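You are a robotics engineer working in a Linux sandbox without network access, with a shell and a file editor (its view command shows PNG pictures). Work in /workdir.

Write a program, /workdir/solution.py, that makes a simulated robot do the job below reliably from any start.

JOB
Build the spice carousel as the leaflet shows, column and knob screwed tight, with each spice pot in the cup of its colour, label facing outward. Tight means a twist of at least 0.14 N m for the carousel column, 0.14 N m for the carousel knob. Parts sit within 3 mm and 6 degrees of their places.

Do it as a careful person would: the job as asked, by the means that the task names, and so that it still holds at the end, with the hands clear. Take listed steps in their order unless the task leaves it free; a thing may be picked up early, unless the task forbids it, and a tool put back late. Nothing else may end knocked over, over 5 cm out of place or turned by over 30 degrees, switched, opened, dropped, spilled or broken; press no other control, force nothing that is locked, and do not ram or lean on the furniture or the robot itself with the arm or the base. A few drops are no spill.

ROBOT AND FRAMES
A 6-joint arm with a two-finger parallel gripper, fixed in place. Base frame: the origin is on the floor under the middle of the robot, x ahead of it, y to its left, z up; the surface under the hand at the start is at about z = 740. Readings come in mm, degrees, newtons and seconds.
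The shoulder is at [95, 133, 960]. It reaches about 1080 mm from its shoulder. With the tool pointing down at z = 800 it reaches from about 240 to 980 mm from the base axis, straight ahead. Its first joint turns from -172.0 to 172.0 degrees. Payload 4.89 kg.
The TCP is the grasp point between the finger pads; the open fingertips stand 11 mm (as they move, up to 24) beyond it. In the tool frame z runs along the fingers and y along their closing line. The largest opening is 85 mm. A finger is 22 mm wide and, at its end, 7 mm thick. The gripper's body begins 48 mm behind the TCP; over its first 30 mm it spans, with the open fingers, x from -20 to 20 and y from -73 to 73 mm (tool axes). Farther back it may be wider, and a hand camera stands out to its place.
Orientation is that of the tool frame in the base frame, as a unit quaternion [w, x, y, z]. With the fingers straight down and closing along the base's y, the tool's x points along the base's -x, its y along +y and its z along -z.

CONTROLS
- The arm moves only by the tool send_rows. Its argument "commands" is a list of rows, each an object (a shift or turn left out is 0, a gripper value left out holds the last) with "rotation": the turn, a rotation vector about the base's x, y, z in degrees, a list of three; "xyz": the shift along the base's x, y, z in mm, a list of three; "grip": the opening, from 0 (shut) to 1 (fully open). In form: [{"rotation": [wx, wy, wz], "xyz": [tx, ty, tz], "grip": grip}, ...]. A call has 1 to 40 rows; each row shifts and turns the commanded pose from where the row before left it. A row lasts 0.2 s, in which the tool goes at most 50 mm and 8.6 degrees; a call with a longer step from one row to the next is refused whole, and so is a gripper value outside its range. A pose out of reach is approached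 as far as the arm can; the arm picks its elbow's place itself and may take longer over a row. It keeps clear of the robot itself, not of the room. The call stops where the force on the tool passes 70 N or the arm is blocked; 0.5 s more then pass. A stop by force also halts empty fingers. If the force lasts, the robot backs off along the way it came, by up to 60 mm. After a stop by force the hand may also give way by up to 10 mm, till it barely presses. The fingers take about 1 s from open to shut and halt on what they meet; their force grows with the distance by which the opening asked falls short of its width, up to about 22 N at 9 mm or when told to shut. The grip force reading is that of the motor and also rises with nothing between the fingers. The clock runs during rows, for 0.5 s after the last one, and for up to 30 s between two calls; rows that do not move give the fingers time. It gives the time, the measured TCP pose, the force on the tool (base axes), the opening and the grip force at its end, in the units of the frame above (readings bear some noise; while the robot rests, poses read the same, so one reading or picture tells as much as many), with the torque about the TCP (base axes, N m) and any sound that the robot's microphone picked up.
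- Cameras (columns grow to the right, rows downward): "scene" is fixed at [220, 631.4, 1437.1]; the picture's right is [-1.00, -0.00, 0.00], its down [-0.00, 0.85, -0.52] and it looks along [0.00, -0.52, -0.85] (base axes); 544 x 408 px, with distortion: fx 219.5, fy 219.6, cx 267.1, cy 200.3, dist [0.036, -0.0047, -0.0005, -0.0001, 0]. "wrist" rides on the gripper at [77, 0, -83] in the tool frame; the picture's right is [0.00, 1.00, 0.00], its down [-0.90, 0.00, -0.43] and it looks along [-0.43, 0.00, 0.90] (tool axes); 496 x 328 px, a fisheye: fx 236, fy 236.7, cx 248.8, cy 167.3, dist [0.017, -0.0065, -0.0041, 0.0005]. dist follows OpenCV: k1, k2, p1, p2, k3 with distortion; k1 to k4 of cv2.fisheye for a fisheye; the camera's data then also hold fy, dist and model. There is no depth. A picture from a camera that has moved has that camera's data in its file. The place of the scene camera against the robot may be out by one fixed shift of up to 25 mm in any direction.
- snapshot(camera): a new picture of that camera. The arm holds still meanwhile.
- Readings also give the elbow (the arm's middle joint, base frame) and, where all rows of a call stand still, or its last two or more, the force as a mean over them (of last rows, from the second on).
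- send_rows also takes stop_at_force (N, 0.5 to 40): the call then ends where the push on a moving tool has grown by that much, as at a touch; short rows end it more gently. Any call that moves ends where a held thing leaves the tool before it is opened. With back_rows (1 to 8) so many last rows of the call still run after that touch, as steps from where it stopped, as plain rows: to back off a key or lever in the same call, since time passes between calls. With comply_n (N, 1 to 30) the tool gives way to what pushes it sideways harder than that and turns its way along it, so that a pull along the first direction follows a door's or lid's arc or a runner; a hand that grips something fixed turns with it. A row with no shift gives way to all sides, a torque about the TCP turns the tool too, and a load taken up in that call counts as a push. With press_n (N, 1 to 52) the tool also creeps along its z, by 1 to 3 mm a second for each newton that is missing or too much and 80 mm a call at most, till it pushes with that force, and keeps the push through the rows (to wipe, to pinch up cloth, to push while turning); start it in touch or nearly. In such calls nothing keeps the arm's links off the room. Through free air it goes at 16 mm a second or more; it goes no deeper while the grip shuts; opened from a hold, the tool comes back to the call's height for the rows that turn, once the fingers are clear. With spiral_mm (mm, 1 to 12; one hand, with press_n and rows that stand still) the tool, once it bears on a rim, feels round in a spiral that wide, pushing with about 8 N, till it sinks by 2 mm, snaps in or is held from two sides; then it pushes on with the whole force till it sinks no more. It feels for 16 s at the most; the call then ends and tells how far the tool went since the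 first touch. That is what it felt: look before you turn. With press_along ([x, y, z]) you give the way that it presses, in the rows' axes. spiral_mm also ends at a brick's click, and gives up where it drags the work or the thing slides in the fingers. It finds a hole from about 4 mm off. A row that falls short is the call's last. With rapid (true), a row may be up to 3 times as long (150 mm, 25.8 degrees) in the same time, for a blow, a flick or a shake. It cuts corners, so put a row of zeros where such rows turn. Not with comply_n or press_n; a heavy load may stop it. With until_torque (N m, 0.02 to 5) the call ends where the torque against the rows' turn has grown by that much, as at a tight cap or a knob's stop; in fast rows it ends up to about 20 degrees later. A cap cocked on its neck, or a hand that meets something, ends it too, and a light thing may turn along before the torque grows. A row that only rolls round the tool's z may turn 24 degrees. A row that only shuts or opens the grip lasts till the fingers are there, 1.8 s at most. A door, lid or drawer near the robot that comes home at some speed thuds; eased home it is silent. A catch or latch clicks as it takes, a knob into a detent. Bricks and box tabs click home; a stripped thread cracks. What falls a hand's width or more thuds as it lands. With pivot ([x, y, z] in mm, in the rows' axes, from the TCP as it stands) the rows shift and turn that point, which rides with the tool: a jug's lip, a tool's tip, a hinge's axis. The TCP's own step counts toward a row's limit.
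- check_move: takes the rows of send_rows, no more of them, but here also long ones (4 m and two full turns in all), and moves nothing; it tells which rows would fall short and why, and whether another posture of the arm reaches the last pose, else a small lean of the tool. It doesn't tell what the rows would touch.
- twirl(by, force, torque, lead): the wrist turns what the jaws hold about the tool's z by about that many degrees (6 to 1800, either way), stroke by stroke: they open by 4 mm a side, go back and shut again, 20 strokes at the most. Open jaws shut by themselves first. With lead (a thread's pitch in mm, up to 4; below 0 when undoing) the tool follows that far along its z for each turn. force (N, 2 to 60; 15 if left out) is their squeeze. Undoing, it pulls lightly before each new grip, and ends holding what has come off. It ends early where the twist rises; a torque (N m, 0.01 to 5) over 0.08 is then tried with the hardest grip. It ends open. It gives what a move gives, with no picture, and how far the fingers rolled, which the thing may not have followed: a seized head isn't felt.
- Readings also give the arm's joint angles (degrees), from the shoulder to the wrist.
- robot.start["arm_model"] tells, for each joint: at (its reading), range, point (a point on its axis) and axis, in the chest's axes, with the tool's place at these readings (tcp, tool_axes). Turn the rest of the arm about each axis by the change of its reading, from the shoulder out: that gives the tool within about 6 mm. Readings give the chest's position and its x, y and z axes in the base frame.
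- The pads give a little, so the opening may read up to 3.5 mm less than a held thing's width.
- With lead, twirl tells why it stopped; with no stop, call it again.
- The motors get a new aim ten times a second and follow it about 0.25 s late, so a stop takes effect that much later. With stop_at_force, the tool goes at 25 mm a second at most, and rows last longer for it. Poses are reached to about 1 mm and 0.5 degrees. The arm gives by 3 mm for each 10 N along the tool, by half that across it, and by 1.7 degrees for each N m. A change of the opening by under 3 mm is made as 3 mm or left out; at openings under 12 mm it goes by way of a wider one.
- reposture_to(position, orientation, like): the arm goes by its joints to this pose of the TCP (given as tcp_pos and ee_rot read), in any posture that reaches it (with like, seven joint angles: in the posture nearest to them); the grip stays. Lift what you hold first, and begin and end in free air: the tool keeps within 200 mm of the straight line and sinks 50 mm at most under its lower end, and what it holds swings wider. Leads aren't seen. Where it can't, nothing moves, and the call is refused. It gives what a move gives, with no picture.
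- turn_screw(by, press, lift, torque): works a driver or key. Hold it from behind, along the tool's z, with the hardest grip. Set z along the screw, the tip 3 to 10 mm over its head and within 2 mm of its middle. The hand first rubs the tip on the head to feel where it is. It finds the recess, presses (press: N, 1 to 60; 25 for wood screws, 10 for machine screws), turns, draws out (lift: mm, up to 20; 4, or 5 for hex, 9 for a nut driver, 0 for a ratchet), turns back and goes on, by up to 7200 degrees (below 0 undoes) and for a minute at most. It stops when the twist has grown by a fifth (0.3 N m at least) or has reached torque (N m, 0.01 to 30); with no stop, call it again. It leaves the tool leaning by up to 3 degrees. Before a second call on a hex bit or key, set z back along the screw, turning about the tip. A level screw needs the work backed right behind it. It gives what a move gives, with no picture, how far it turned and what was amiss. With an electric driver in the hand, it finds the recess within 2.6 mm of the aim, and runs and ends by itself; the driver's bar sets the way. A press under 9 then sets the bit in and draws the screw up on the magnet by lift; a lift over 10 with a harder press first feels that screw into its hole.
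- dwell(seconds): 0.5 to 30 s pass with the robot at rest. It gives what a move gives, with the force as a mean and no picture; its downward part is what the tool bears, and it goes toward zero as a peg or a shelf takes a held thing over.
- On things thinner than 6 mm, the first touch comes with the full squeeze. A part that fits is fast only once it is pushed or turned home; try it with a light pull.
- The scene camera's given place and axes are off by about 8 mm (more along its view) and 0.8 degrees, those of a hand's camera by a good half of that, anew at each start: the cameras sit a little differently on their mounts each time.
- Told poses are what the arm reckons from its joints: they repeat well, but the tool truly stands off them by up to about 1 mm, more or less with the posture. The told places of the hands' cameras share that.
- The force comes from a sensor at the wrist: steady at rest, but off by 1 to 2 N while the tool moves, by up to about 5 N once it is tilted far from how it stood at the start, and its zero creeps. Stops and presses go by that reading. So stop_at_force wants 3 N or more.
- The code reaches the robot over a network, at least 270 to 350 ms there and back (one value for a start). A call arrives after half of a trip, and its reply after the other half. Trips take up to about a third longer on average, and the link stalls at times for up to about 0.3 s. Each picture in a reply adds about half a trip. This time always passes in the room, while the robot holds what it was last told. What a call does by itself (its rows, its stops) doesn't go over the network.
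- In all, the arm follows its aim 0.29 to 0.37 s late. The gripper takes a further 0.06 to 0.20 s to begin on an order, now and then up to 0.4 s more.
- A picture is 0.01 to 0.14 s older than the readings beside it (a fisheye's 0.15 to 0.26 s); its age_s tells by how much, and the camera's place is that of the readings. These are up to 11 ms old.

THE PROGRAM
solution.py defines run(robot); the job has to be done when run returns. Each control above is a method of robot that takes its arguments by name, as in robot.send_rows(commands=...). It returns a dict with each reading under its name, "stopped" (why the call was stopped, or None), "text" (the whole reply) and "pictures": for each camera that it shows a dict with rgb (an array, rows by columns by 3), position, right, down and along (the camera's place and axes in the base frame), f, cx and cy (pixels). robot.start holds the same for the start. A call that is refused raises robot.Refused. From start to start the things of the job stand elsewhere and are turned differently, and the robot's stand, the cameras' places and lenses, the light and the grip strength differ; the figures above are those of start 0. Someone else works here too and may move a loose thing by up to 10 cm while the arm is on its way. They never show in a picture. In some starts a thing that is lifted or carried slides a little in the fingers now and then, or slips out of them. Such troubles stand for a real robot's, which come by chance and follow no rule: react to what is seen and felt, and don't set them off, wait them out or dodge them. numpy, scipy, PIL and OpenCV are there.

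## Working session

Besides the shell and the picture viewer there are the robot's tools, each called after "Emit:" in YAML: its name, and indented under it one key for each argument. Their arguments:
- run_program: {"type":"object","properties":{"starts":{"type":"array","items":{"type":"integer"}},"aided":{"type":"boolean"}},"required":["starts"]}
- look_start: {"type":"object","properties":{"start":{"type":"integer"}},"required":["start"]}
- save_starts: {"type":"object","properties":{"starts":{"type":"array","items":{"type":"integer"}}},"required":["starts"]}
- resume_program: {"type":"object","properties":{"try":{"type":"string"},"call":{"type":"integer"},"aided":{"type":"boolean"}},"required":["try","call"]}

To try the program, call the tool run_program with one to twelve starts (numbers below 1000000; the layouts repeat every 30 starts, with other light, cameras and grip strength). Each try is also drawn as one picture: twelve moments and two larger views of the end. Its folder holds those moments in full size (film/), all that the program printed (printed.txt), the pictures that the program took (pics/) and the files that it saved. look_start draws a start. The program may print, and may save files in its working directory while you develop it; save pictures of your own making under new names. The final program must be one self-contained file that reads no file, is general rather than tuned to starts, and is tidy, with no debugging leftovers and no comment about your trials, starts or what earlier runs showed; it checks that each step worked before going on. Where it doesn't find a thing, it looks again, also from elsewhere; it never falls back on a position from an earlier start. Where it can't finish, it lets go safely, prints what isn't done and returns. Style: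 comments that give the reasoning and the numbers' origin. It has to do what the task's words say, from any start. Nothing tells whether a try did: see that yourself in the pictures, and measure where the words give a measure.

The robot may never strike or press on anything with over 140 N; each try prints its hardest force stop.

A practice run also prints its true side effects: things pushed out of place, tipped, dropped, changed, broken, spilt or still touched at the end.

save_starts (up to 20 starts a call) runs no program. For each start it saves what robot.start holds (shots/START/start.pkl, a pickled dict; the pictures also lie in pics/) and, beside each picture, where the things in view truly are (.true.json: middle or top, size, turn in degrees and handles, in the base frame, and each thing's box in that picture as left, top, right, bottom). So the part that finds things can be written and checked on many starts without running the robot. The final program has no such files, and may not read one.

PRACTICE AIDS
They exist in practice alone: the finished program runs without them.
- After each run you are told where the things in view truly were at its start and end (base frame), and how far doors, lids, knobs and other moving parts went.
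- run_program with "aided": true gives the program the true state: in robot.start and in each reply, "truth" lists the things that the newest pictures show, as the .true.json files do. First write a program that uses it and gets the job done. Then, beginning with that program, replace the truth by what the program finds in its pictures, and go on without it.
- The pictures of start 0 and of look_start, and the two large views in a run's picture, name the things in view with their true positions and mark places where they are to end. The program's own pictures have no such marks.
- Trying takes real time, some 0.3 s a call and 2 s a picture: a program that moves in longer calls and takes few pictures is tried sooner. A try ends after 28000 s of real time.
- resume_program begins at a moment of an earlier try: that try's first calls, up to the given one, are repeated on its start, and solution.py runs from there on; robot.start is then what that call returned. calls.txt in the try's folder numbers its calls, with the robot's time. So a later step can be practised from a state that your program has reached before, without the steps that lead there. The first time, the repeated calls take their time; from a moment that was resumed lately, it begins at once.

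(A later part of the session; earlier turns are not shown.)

Emit:
run_program:
  starts: [85,86,87,88,89,90,91,92,93,94]

```text
start 85: the program ran to its end; ended at 931 s after 261 calls; force stops 0; side effects: none; picture: runs/025_start85/film.png
truly, at the start (base frame, mm): carousel base middle [527.0, 407.0, 773.0], turned -45.0 degrees; thrust bearing middle [440.0, 298.0, 744.0], turned -65.0 degrees; black carousel wheel middle [307.0, 450.0, 755.0], turned -67.0 degrees; chilli pot middle [252.0, 837.0, 777.0], turned 121.0 degrees; curry pot middle [863.0, 187.0, 777.0], turned 55.0 degrees; pepper pot middle [393.0, 753.0, 777.0], turned 56.0 degrees; salt pot middle [697.0, -16.0, 777.0], turned -24.0 degrees; thrust bearing middle [658.0, 446.0, 744.0], turned -138.0 degrees; white carousel wheel middle [591.0, 137.0, 755.0], turned 150.0 degrees; five spice pot middle [812.0, 329.0, 777.0], turned 141.0 degrees; garlic pot middle [126.0, 628.0, 777.0], turned -150.0 degrees; cumin pot middle [267.0, 653.0, 777.0], turned -3.0 degrees; ginger pot middle [916.0, 106.0, 777.0], turned -174.0 degrees; carousel column middle [698.0, 350.0, 801.0], turned -64.0 degrees; carousel knob middle [434.0, 614.0, 758.0], turned 100.0 degrees
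truly, at the end (base frame, mm): carousel base middle [527.0, 407.0, 773.0], turned -45.0 degrees; black carousel wheel middle [527.0, 406.0, 778.0], turned -88.0 degrees; chilli pot middle [462.0, 405.0, 804.0], turned -85.0 degrees; curry pot middle [529.0, 339.0, 804.0], turned 2.0 degrees; pepper pot middle [594.0, 408.0, 804.0], turned 92.0 degrees; white carousel wheel middle [527.0, 407.0, 889.0], turned -91.0 degrees; five spice pot middle [461.0, 407.0, 915.0], turned -89.0 degrees; garlic pot middle [526.0, 342.0, 915.0], turned -2.0 degrees; cumin pot middle [594.0, 407.0, 915.0], turned 89.0 degrees; ginger pot middle [527.0, 474.0, 915.0], turned 180.0 degrees; carousel column middle [527.0, 407.0, 856.0], turned -63.0 degrees; carousel knob middle [527.0, 407.0, 923.0], turned 101.0 degrees; leaflet middle [670.0, 628.0, 873.0], turned -43.0 degrees
The carousel is built.

start 86: the program ran to its end; ended at 1040 s after 291 calls; force stops 0; side effects: none; picture: runs/025_start86/film.png
truly, at the start (base frame, mm): carousel base middle [421.0, 513.0, 773.0], turned -45.0 degrees; thrust bearing middle [70.0, 793.0, 744.0], turned 29.0 degrees; black carousel wheel middle [212.0, 581.0, 755.0], turned -71.0 degrees; chilli pot middle [16.0, 659.0, 777.0], turned -136.0 degrees; curry pot middle [695.0, 143.0, 777.0], turned -7.0 degrees; pepper pot middle [104.0, 726.0, 777.0], turned 20.0 degrees; salt pot middle [614.0, 91.0, 777.0], turned -74.0 degrees; thrust bearing middle [636.0, 200.0, 744.0], turned -52.0 degrees; white carousel wheel middle [458.0, 303.0, 755.0], turned -25.0 degrees; five spice pot middle [734.0, 412.0, 777.0], turned -162.0 degrees; garlic pot middle [389.0, 668.0, 777.0], turned -40.0 degrees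; cumin pot middle [361.0, 886.0, 777.0], turned 70.0 degrees; ginger pot middle [821.0, 332.0, 777.0], turned -124.0 degrees; carousel column middle [587.0, 437.0, 801.0], turned -57.0 degrees; carousel knob middle [537.0, 470.0, 758.0], turned 38.0 degrees
truly, at the end (base frame, mm): black carousel wheel middle [421.0, 512.0, 778.0], turned -94.0 degrees; white carousel wheel middle [421.0, 513.0, 889.0], turned -94.0 degrees; five spice pot middle [356.0, 518.0, 915.0], turned -94.0 degrees; garlic pot middle [415.0, 447.0, 915.0], turned -5.0 degrees; cumin pot middle [486.0, 508.0, 915.0], turned 86.0 degrees; ginger pot middle [425.0, 579.0, 915.0], turned 177.0 degrees; carousel knob middle [421.0, 513.0, 923.0], turned 37.0 degrees; leaflet middle [582.0, 689.0, 873.0], turned -46.0 degrees
At the blue pot: the jaws read 0 mm, which is not the blue pot.
The carousel is built.

start 87: the program ran to its end; ended at 1008 s after 284 calls; force stops 0; side effects: none; picture: runs/025_start87/film.png
truly, at the start (base frame, mm): carousel base middle [456.0, 477.0, 773.0], turned -45.0 degrees; thrust bearing middle [179.0, 724.0, 744.0], turned 35.0 degrees; black carousel wheel middle [239.0, 544.0, 755.0], turned -67.0 degrees; chilli pot middle [392.0, 704.0, 777.0], turned -66.0 degrees; curry pot middle [713.0, 305.0, 777.0], turned -176.0 degrees; pepper pot middle [307.0, 793.0, 777.0], turned -10.0 degrees; salt pot middle [665.0, 420.0, 777.0], turned 33.0 degrees; thrust bearing middle [629.0, 172.0, 744.0], turned 44.0 degrees; white carousel wheel middle [492.0, 263.0, 755.0], turned -27.0 degrees; five spice pot middle [781.0, 42.0, 777.0], turned -105.0 degrees; garlic pot middle [105.0, 659.0, 777.0], turned 132.0 degrees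; cumin pot middle [49.0, 723.0, 777.0], turned -167.0 degrees; ginger pot middle [649.0, 104.0, 777.0], turned 108.0 degrees; carousel column middle [613.0, 490.0, 801.0], turned -48.0 degrees; carousel knob middle [347.0, 372.0, 758.0], turned -86.0 degrees
truly, at the end (base frame, mm): black carousel wheel middle [456.0, 478.0, 778.0], turned -87.0 degrees; salt pot middle [453.0, 544.0, 804.0], turned -178.0 degrees; white carousel wheel middle [456.0, 478.0, 889.0], turned -85.0 degrees; five spice pot middle [390.0, 472.0, 915.0], turned -87.0 degrees; garlic pot middle [462.0, 412.0, 915.0], turned 4.0 degrees; cumin pot middle [521.0, 484.0, 915.0], turned 95.0 degrees; ginger pot middle [451.0, 544.0, 915.0], turned -175.0 degrees; carousel knob middle [456.0, 477.0, 923.0], turned -86.0 degrees; leaflet middle [600.0, 706.0, 873.0], turned -47.0 degrees
The label of the green pot looks 4 degrees off.
The carousel is built.

start 88: the program ran to its end; ended at 1016 s after 290 calls; force stops 0; side effects: none; picture: runs/025_start88/film.png
truly, at the start (base frame, mm): carousel base middle [562.0, 371.0, 773.0], turned -45.0 degrees; thrust bearing middle [480.0, 657.0, 744.0], turned -68.0 degrees; black carousel wheel middle [342.0, 411.0, 755.0], turned -61.0 degrees; chilli pot middle [354.0, 678.0, 777.0], turned 65.0 degrees; curry pot middle [870.0, -43.0, 777.0], turned -133.0 degrees; pepper pot middle [535.0, 524.0, 777.0], turned -30.0 degrees; salt pot middle [917.0, 279.0, 777.0], turned 45.0 degrees; thrust bearing middle [796.0, 306.0, 744.0], turned 154.0 degrees; white carousel wheel middle [622.0, 128.0, 755.0], turned 28.0 degrees; five spice pot middle [717.0, 347.0, 777.0], turned 161.0 degrees; garlic pot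 middle [227.0, 770.0, 777.0], turned 54.0 degrees; cumin pot middle [305.0, 602.0, 777.0], turned 36.0 degrees; ginger pot middle [713.0, -50.0, 777.0], turned -178.0 degrees; carousel column middle [740.0, 256.0, 801.0], turned -37.0 degrees; carousel knob middle [261.0, 705.0, 758.0], turned 154.0 degrees
truly, at the end (base frame, mm): black carousel wheel middle [562.0, 372.0, 778.0], turned -100.0 degrees; chilli pot middle [497.0, 383.0, 804.0], turned -100.0 degrees; salt pot middle [573.0, 437.0, 804.0], turned 171.0 degrees; white carousel wheel middle [562.0, 371.0, 889.0], turned -101.0 degrees; five spice pot middle [498.0, 384.0, 915.0], turned -100.0 degrees; garlic pot middle [550.0, 306.0, 915.0], turned -11.0 degrees; cumin pot middle [627.0, 360.0, 915.0], turned 79.0 degrees; ginger pot middle [575.0, 437.0, 915.0], turned 170.0 degrees; carousel knob middle [562.0, 371.0, 923.0], turned 85.0 degrees; leaflet middle [789.0, 559.0, 873.0], turned -53.0 degrees
The carousel is built.

start 89: the program ran to its end; ended at 968 s after 267 calls; force stops 0; side effects: none; picture: runs/025_start89/film.png
truly, at the start (base frame, mm): carousel base middle [421.0, 371.0, 773.0], turned -45.0 degrees; thrust bearing middle [394.0, 568.0, 744.0], turned 96.0 degrees; black carousel wheel middle [190.0, 430.0, 755.0], turned -66.0 degrees; chilli pot middle [171.0, 711.0, 777.0], turned 72.0 degrees; curry pot middle [646.0, 232.0, 777.0], turned 8.0 degrees; pepper pot middle [114.0, 650.0, 777.0], turned 15.0 degrees; salt pot middle [744.0, 14.0, 777.0], turned 120.0 degrees; thrust bearing middle [748.0, 221.0, 744.0], turned -56.0 degrees; white carousel wheel middle [470.0, 143.0, 755.0], turned -24.0 degrees; five spice pot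 middle [663.0, 84.0, 777.0], turned 18.0 degrees; garlic pot middle [18.0, 646.0, 777.0], turned -134.0 degrees; cumin pot middle [459.0, 515.0, 777.0], turned -148.0 degrees; ginger pot middle [639.0, 5.0, 777.0], turned -52.0 degrees; carousel column middle [593.0, 315.0, 801.0], turned -62.0 degrees; carousel knob middle [65.0, 605.0, 758.0], turned -21.0 degrees
truly, at the end (base frame, mm): black carousel wheel middle [421.0, 372.0, 778.0], turned -89.0 degrees; chilli pot middle [355.0, 369.0, 804.0], turned -88.0 degrees; salt pot middle [419.0, 438.0, 804.0], turned -178.0 degrees; white carousel wheel middle [421.0, 372.0, 889.0], turned -87.0 degrees; five spice pot middle [355.0, 368.0, 915.0], turned -87.0 degrees; garlic pot middle [424.0, 306.0, 915.0], turned 3.0 degrees; cumin pot middle [487.0, 375.0, 915.0], turned 93.0 degrees; ginger pot middle [417.0, 438.0, 915.0], turned -177.0 degrees; carousel knob middle [421.0, 371.0, 923.0], turned -61.0 degrees; leaflet middle [538.0, 635.0, 873.0], turned -44.0 degrees
The label of the red pot looks 4 degrees off.
The carousel is built.

start 90: the program ran to its end; ended at 1003 s after 285 calls; force stops 0; side effects: none; picture: runs/025_start90/film.png
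truly, at the start (base frame, mm): carousel base middle [421.0, 301.0, 773.0], turned -45.0 degrees; thrust bearing middle [156.0, 582.0, 744.0], turned -158.0 degrees; black carousel wheel middle [216.0, 362.0, 755.0], turned -72.0 degrees; chilli pot middle [308.0, 596.0, 777.0], turned 51.0 degrees; curry pot middle [584.0, -79.0, 777.0], turned -144.0 degrees; pepper pot middle [83.0, 505.0, 777.0], turned -100.0 degrees; salt pot middle [723.0, -108.0, 777.0], turned -9.0 degrees; thrust bearing middle [736.0, 3.0, 744.0], turned 130.0 degrees; white carousel wheel middle [458.0, 91.0, 755.0], turned -25.0 degrees; five spice pot middle [715.0, 100.0, 777.0], turned 100.0 degrees; garlic pot middle [-28.0, 475.0, 777.0], turned -55.0 degrees; cumin pot middle [226.0, 632.0, 777.0], turned -45.0 degrees; ginger pot middle [633.0, 172.0, 777.0], turned -158.0 degrees; carousel column middle [576.0, 227.0, 801.0], turned -23.0 degrees; carousel knob middle [360.0, 467.0, 758.0], turned -84.0 degrees
truly, at the end (base frame, mm): black carousel wheel middle [421.0, 301.0, 778.0], turned -87.0 degrees; chilli pot middle [356.0, 297.0, 804.0], turned -85.0 degrees; salt pot middle [417.0, 367.0, 804.0], turned -176.0 degrees; white carousel wheel middle [421.0, 300.0, 889.0], turned -87.0 degrees; five spice pot middle [355.0, 296.0, 915.0], turned -86.0 degrees; garlic pot middle [425.0, 234.0, 915.0], turned 3.0 degrees; cumin pot middle [487.0, 304.0, 915.0], turned 93.0 degrees; ginger pot middle [417.0, 366.0, 915.0], turned -176.0 degrees; carousel knob middle [421.0, 300.0, 923.0], turned -97.0 degrees; leaflet middle [621.0, 439.0, 873.0], turned -42.0 degrees
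At the first bearing: the arm stopped on its way (stopped in row 7: the held thing left the tool; the commanded pose is now the measured one).
The carousel is built.

start 91: the program ran to its end; ended at 1004 s after 279 calls; force stops 0; side effects: none; picture: runs/025_start91/film.png
truly, at the start (base frame, mm): carousel base middle [529.0, 403.0, 773.0], turned -46.0 degrees; thrust bearing middle [131.0, 521.0, 744.0], turned 170.0 degrees; black carousel wheel middle [303.0, 450.0, 755.0], turned -69.0 degrees; chilli pot middle [425.0, 581.0, 777.0], turned -20.0 degrees; curry pot middle [803.0, 154.0, 777.0], turned 45.0 degrees; pepper pot middle [187.0, 609.0, 777.0], turned 175.0 degrees; salt pot middle [774.0, -47.0, 777.0], turned -33.0 degrees; thrust bearing middle [791.0, 44.0, 744.0], turned -97.0 degrees; white carousel wheel middle [592.0, 132.0, 755.0], turned 149.0 degrees; five spice pot middle [894.0, 61.0, 777.0], turned 139.0 degrees; garlic pot middle [360.0, 714.0, 777.0], turned 74.0 degrees; cumin pot middle [237.0, 697.0, 777.0], turned -161.0 degrees; ginger pot middle [735.0, 310.0, 777.0], turned -178.0 degrees; carousel column middle [662.0, 327.0, 801.0], turned -35.0 degrees; carousel knob middle [428.0, 270.0, 758.0], turned 102.0 degrees; leaflet middle [632.0, 604.0, 873.0], turned -40.0 degrees
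truly, at the end (base frame, mm): carousel base middle [529.0, 403.0, 773.0], turned -47.0 degrees; black carousel wheel middle [529.0, 403.0, 778.0], turned -85.0 degrees; chilli pot middle [463.0, 398.0, 804.0], turned -87.0 degrees; curry pot middle [534.0, 338.0, 804.0], turned 5.0 degrees; pepper pot middle [594.0, 409.0, 804.0], turned 95.0 degrees; white carousel wheel middle [529.0, 403.0, 889.0], turned -87.0 degrees; five spice pot middle [463.0, 400.0, 915.0], turned -86.0 degrees; garlic pot middle [532.0, 337.0, 915.0], turned 2.0 degrees; cumin pot middle [595.0, 406.0, 915.0], turned 92.0 degrees; ginger pot middle [525.0, 469.0, 915.0], turned -177.0 degrees; carousel column middle [529.0, 403.0, 856.0], turned -30.0 degrees; carousel knob middle [529.0, 403.0, 923.0], turned 107.0 degrees; leaflet middle [632.0, 604.0, 873.0], turned -40.0 degrees
At the pink pot: the pink pot is not where it was.
The carousel is built.

start 92: the program ran to its end; ended at 1297 s after 398 calls; force stops 0; side effects: none; picture: runs/025_start92/film.png
truly, at the start (base frame, mm): carousel base middle [421.0, 371.0, 773.0], turned -45.0 degrees; thrust bearing middle [127.0, 721.0, 744.0], turned -177.0 degrees; black carousel wheel middle [204.0, 443.0, 755.0], turned -75.0 degrees; chilli pot middle [363.0, 622.0, 777.0], turned 152.0 degrees; curry pot middle [595.0, -33.0, 777.0], turned -76.0 degrees; pepper pot middle [13.0, 634.0, 777.0], turned 137.0 degrees; salt pot middle [742.0, 161.0, 777.0], turned -151.0 degrees; thrust bearing middle [632.0, 265.0, 744.0], turned 36.0 degrees; white carousel wheel middle [484.0, 132.0, 755.0], turned -24.0 degrees; five spice pot middle [719.0, 48.0, 777.0], turned -123.0 degrees; garlic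 pot middle [102.0, 600.0, 777.0], turned -140.0 degrees; cumin pot middle [45.0, 730.0, 777.0], turned 45.0 degrees; ginger pot middle [595.0, 334.0, 777.0], turned -121.0 degrees; carousel column middle [539.0, 303.0, 801.0], turned -48.0 degrees; carousel knob middle [360.0, 248.0, 758.0], turned 94.0 degrees; leaflet middle [666.0, 540.0, 873.0], turned -48.0 degrees
truly, at the end (base frame, mm): black carousel wheel middle [421.0, 370.0, 778.0], turned -93.0 degrees; chilli pot middle [356.0, 375.0, 804.0], turned -93.0 degrees; salt pot middle [425.0, 436.0, 804.0], turned 177.0 degrees; white carousel wheel middle [421.0, 370.0, 889.0], turned -93.0 degrees; five spice pot middle [355.0, 373.0, 915.0], turned -92.0 degrees; garlic pot middle [417.0, 304.0, 915.0], turned -3.0 degrees; cumin pot middle [487.0, 367.0, 915.0], turned 86.0 degrees; ginger pot middle [424.0, 437.0, 915.0], turned 177.0 degrees; carousel knob middle [421.0, 370.0, 923.0], turned 135.0 degrees; leaflet middle [666.0, 540.0, 873.0], turned -48.0 degrees
At the first bearing: the first bearing has slipped out.
At the first bearing: the arm stopped on its way (stopped in row 4: the held thing left the tool; the commanded pose is now the measured one).
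At the yellow pot: the arm stopped on its way (stopped in row 7: the held thing left the tool; the commanded pose is now the measured one).
At the pink pot: the arm stopped on its way (stopped in row 6: the held thing left the tool; the commanded pose is now the measured one).
The carousel is built.

start 93: the program ran to its end; ended at 1052 s after 294 calls; force stops 0; side effects: none; picture: runs/025_start93/film.png
truly, at the start (base frame, mm): carousel base middle [385.0, 477.0, 773.0], turned -45.0 degrees; thrust bearing middle [222.0, 872.0, 744.0], turned -68.0 degrees; black carousel wheel middle [176.0, 545.0, 755.0], turned -61.0 degrees; chilli pot middle [277.0, 765.0, 777.0], turned -113.0 degrees; curry pot middle [798.0, 156.0, 777.0], turned 170.0 degrees; pepper pot middle [105.0, 764.0, 777.0], turned 12.0 degrees; salt pot middle [626.0, 428.0, 777.0], turned 65.0 degrees; thrust bearing middle [686.0, 295.0, 744.0], turned 177.0 degrees; white carousel wheel middle [423.0, 267.0, 755.0], turned -25.0 degrees; five spice pot middle [615.0, 201.0, 777.0], turned -48.0 degrees; garlic pot middle [23.0, 739.0, 777.0], turned -68.0 degrees; cumin pot middle [49.0, 668.0, 777.0], turned -130.0 degrees; ginger pot middle [545.0, 139.0, 777.0], turned -19.0 degrees; carousel column middle [525.0, 506.0, 801.0], turned -56.0 degrees; carousel knob middle [346.0, 624.0, 758.0], turned 52.0 degrees; leaflet middle [525.0, 732.0, 873.0], turned -47.0 degrees
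truly, at the end (base frame, mm): carousel base middle [385.0, 477.0, 773.0], turned -45.0 degrees; black carousel wheel middle [385.0, 478.0, 778.0], turned -91.0 degrees; chilli pot middle [319.0, 479.0, 804.0], turned -93.0 degrees; curry pot middle [383.0, 412.0, 804.0], turned -1.0 degrees; pepper pot middle [451.0, 476.0, 804.0], turned 89.0 degrees; white carousel wheel middle [385.0, 477.0, 889.0], turned -95.0 degrees; five spice pot middle [320.0, 483.0, 915.0], turned -95.0 degrees; garlic pot middle [379.0, 411.0, 915.0], turned -5.0 degrees; cumin pot middle [450.0, 472.0, 915.0], turned 85.0 degrees; ginger pot middle [391.0, 544.0, 915.0], turned 175.0 degrees; carousel knob middle [385.0, 477.0, 923.0], turned 49.0 degrees; leaflet middle [525.0, 732.0, 873.0], turned -47.0 degrees
At the white wheel: the white wheel is not where it was.
The carousel is built.

start 94: the program ran to its end; ended at 2266 s after 723 calls; force stops 0; side effects: none; picture: runs/025_start94/film.png
truly, at the start (base frame, mm): carousel base middle [491.0, 371.0, 773.0], turned -45.0 degrees; thrust bearing middle [233.0, 703.0, 744.0], turned 60.0 degrees; black carousel wheel middle [262.0, 417.0, 755.0], turned -67.0 degrees; chilli pot middle [334.0, 579.0, 777.0], turned 48.0 degrees; curry pot middle [803.0, 139.0, 777.0], turned 0.0 degrees; pepper pot middle [353.0, 251.0, 777.0], turned -128.0 degrees; salt pot middle [730.0, 98.0, 777.0], turned -97.0 degrees; thrust bearing middle [608.0, 318.0, 744.0], turned -5.0 degrees; white carousel wheel middle [529.0, 161.0, 755.0], turned -25.0 degrees; five spice pot middle [752.0, 259.0, 777.0], turned -127.0 degrees; garlic pot middle [100.0, 564.0, 777.0], turned -137.0 degrees; cumin pot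 middle [469.0, 549.0, 777.0], turned -137.0 degrees; ginger pot middle [692.0, -98.0, 777.0], turned 43.0 degrees; carousel column middle [650.0, 272.0, 801.0], turned -29.0 degrees; carousel knob middle [364.0, 695.0, 758.0], turned -137.0 degrees
truly, at the end (base frame, mm): thrust bearing middle [233.0, 703.0, 744.0], turned 60.0 degrees; black carousel wheel middle [491.0, 371.0, 778.0], turned -96.0 degrees; chilli pot middle [426.0, 379.0, 804.0], turned -95.0 degrees; curry pot middle [803.0, 139.0, 777.0], turned 0.0 degrees; pepper pot middle [610.0, 414.0, 777.0], turned 45.0 degrees; salt pot middle [730.0, 98.0, 777.0], turned -97.0 degrees; white carousel wheel middle [529.0, 161.0, 755.0], turned -25.0 degrees; five spice pot middle [752.0, 259.0, 777.0], turned -127.0 degrees; garlic pot middle [100.0, 564.0, 777.0], turned -137.0 degrees; cumin pot middle [469.0, 549.0, 777.0], turned -137.0 degrees; ginger pot middle [692.0, -98.0, 777.0], turned 43.0 degrees; carousel column middle [491.0, 371.0, 856.0], turned -28.0 degrees; carousel knob middle [364.0, 695.0, 758.0], turned -137.0 degrees; leaflet middle [749.0, 467.0, 873.0], turned -47.0 degrees
At the green pot: the green pot has shifted in the fingers.
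At the green pot: the green pot is not to be found.
At the green pot: the green pot cannot be reached.
At the green pot: the green pot cannot be reached.
At the green pot: the green pot cannot be reached.
At the green pot: the green pot cannot be reached.
At the green pot: the green pot cannot be reached.
At the green pot: the green pot cannot be reached.
At the green pot: the green pot cannot be reached.
At the green pot: the green pot cannot be reached.
At the green pot: the green pot cannot be reached.
Not done, because the green pot cannot be reached. Still to be mounted: green pot, yellow pot, blue pot, second bearing, white wheel, knob, orange pot, teal pot, purple pot, pink pot.
```

```bash
cd /workdir; ls runs/025_start94/pics | wc -l; ls runs/025_start94/pics | sed -n '60,100p' | grep png | tr '\n' ' '; sed -n '98,125p' runs/025_start94/calls.txt | tr '\n' ';'
```

```text
622
106_wrist.png 108_wrist.png 114_wrist.png 117_wrist.png 124_wrist.png 126_wrist.png 132_wrist.png 135_wrist.png 143_wrist.png 145_wrist.png 147_wrist.png 150_wrist.png 152_wrist.png 154_wrist.png 157_wrist.png 160_wrist.png 162_wrist.png 164_wrist.png 166_wrist.png 168_wrist.png 170_wrist.png 98 350.0 s send_rows;99 350.4 s snapshot;100 352.1 s send_rows;101 356.0 s send_rows;102 358.4 s send_rows;103 360.9 s send_rows;104 361.3 s snapshot;105 376.6 s send_rows;106 379.2 s send_rows;107 379.5 s snapshot;108 386.5 s send_rows;109 388.7 s send_rows;110 390.1 s send_rows;111 392.3 s send_rows;112 394.8 s send_rows;113 398.9 s send_rows;114 399.2 s snapshot;115 401.5 s send_rows;116 401.9 s snapshot;117 404.9 s send_rows;118 405.2 s snapshot;119 426.1 s send_rows;120 426.4 s snapshot;121 430.4 s send_rows;122 430.7 s snapshot;123 434.7 s send_rows;124 435.0 s snapshot;125 443.9 s send_rows;
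```

View /workdir/runs/025_start94/film.png

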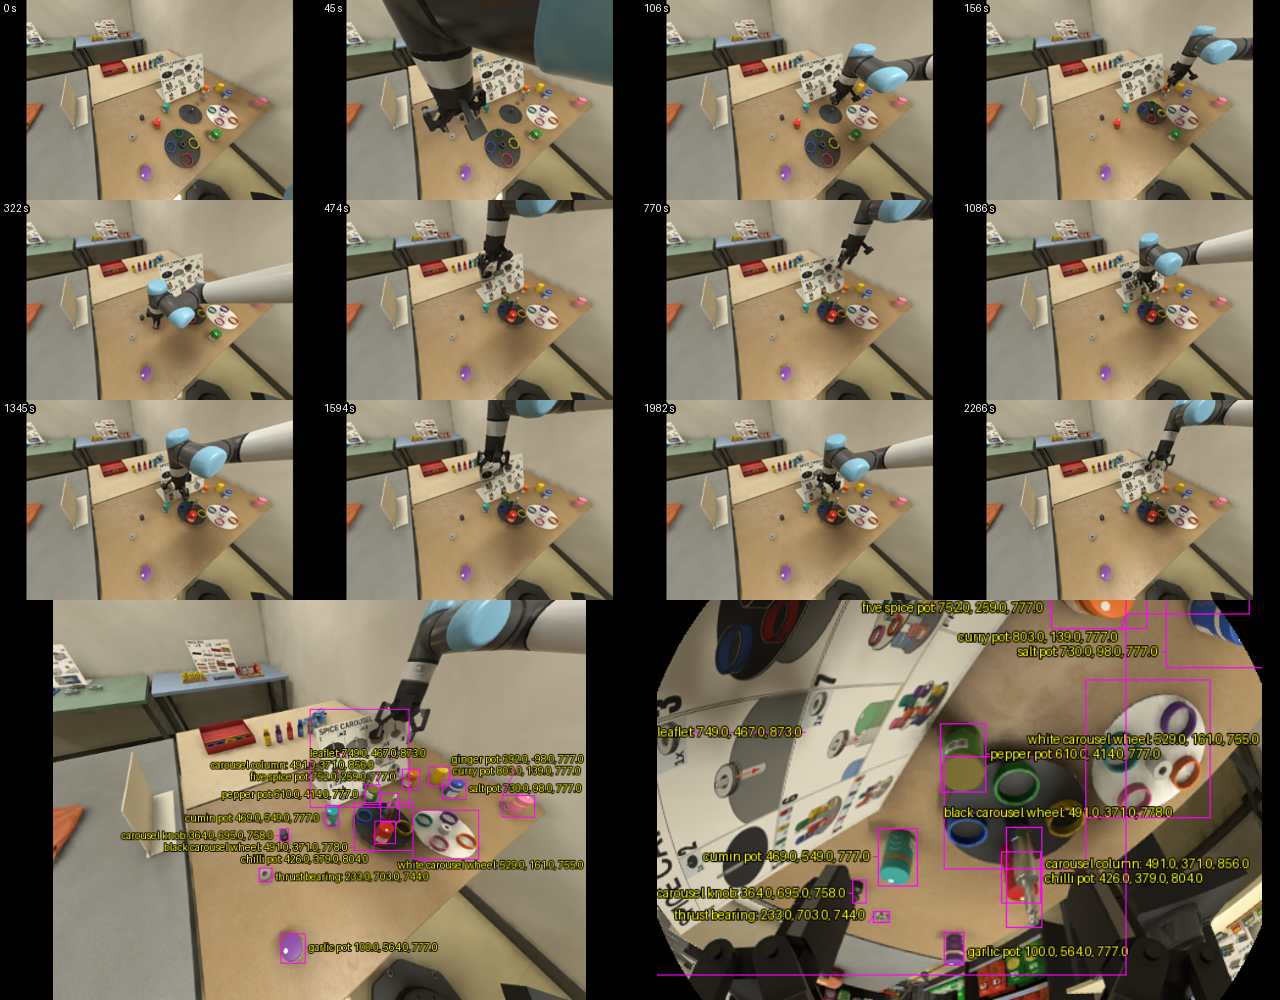

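```bash
cd /workdir; ls; ls runs/025_start94; sed -n 95,125p runs/025_start94/calls.txt | cut -c1-260; cat runs/025_start94/printed.txt | tail -40
```

```text
build.py
cal5.npy
cam.py
collect.py
collect_run.py
data16.py
lab.py
labdata.py
lay.py
lg.sh
lib0.py
mc.py
mc1.txt
mc2.txt
mclib.py
mont.py
o.png
off.py
pics
runs
shots
snaps.py
solution.py
src
src_016
src_022
src_024
src_025
start0
t.py
t2.py
v
vis0.py
calls.txt
film
film.png
pics
printed.txt
solution.py
95 345.1 s send_rows
96 346.6 s send_rows
97 346.9 s snapshot
98 350.0 s send_rows
99 350.4 s snapshot
100 352.1 s send_rows
101 356.0 s send_rows
102 358.4 s send_rows
103 360.9 s send_rows
104 361.3 s snapshot
105 376.6 s send_rows
106 379.2 s send_rows
107 379.5 s snapshot
108 386.5 s send_rows
109 388.7 s send_rows
110 390.1 s send_rows
111 392.3 s send_rows
112 394.8 s send_rows
113 398.9 s send_rows
114 399.2 s snapshot
115 401.5 s send_rows
116 401.9 s snapshot
117 404.9 s send_rows
118 405.2 s snapshot
119 426.1 s send_rows
120 426.4 s snapshot
121 430.4 s send_rows
122 430.7 s snapshot
123 434.7 s send_rows
124 435.0 s snapshot
125 443.9 s send_rows
At the green pot: the green pot has shifted in the fingers.
At the green pot: the green pot is not to be found.
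At the green pot: the green pot cannot be reached.
At the green pot: the green pot cannot be reached.
At the green pot: the green pot cannot be reached.
At the green pot: the green pot cannot be reached.
At the green pot: the green pot cannot be reached.
At the green pot: the green pot cannot be reached.
At the green pot: the green pot cannot be reached.
At the green pot: the green pot cannot be reached.
At the green pot: the green pot cannot be reached.
Not done, because the green pot cannot be reached. Still to be mounted: green pot, yellow pot, blue pot, second bearing, white wheel, knob, orange pot, teal pot, purple pot, pink pot.
```

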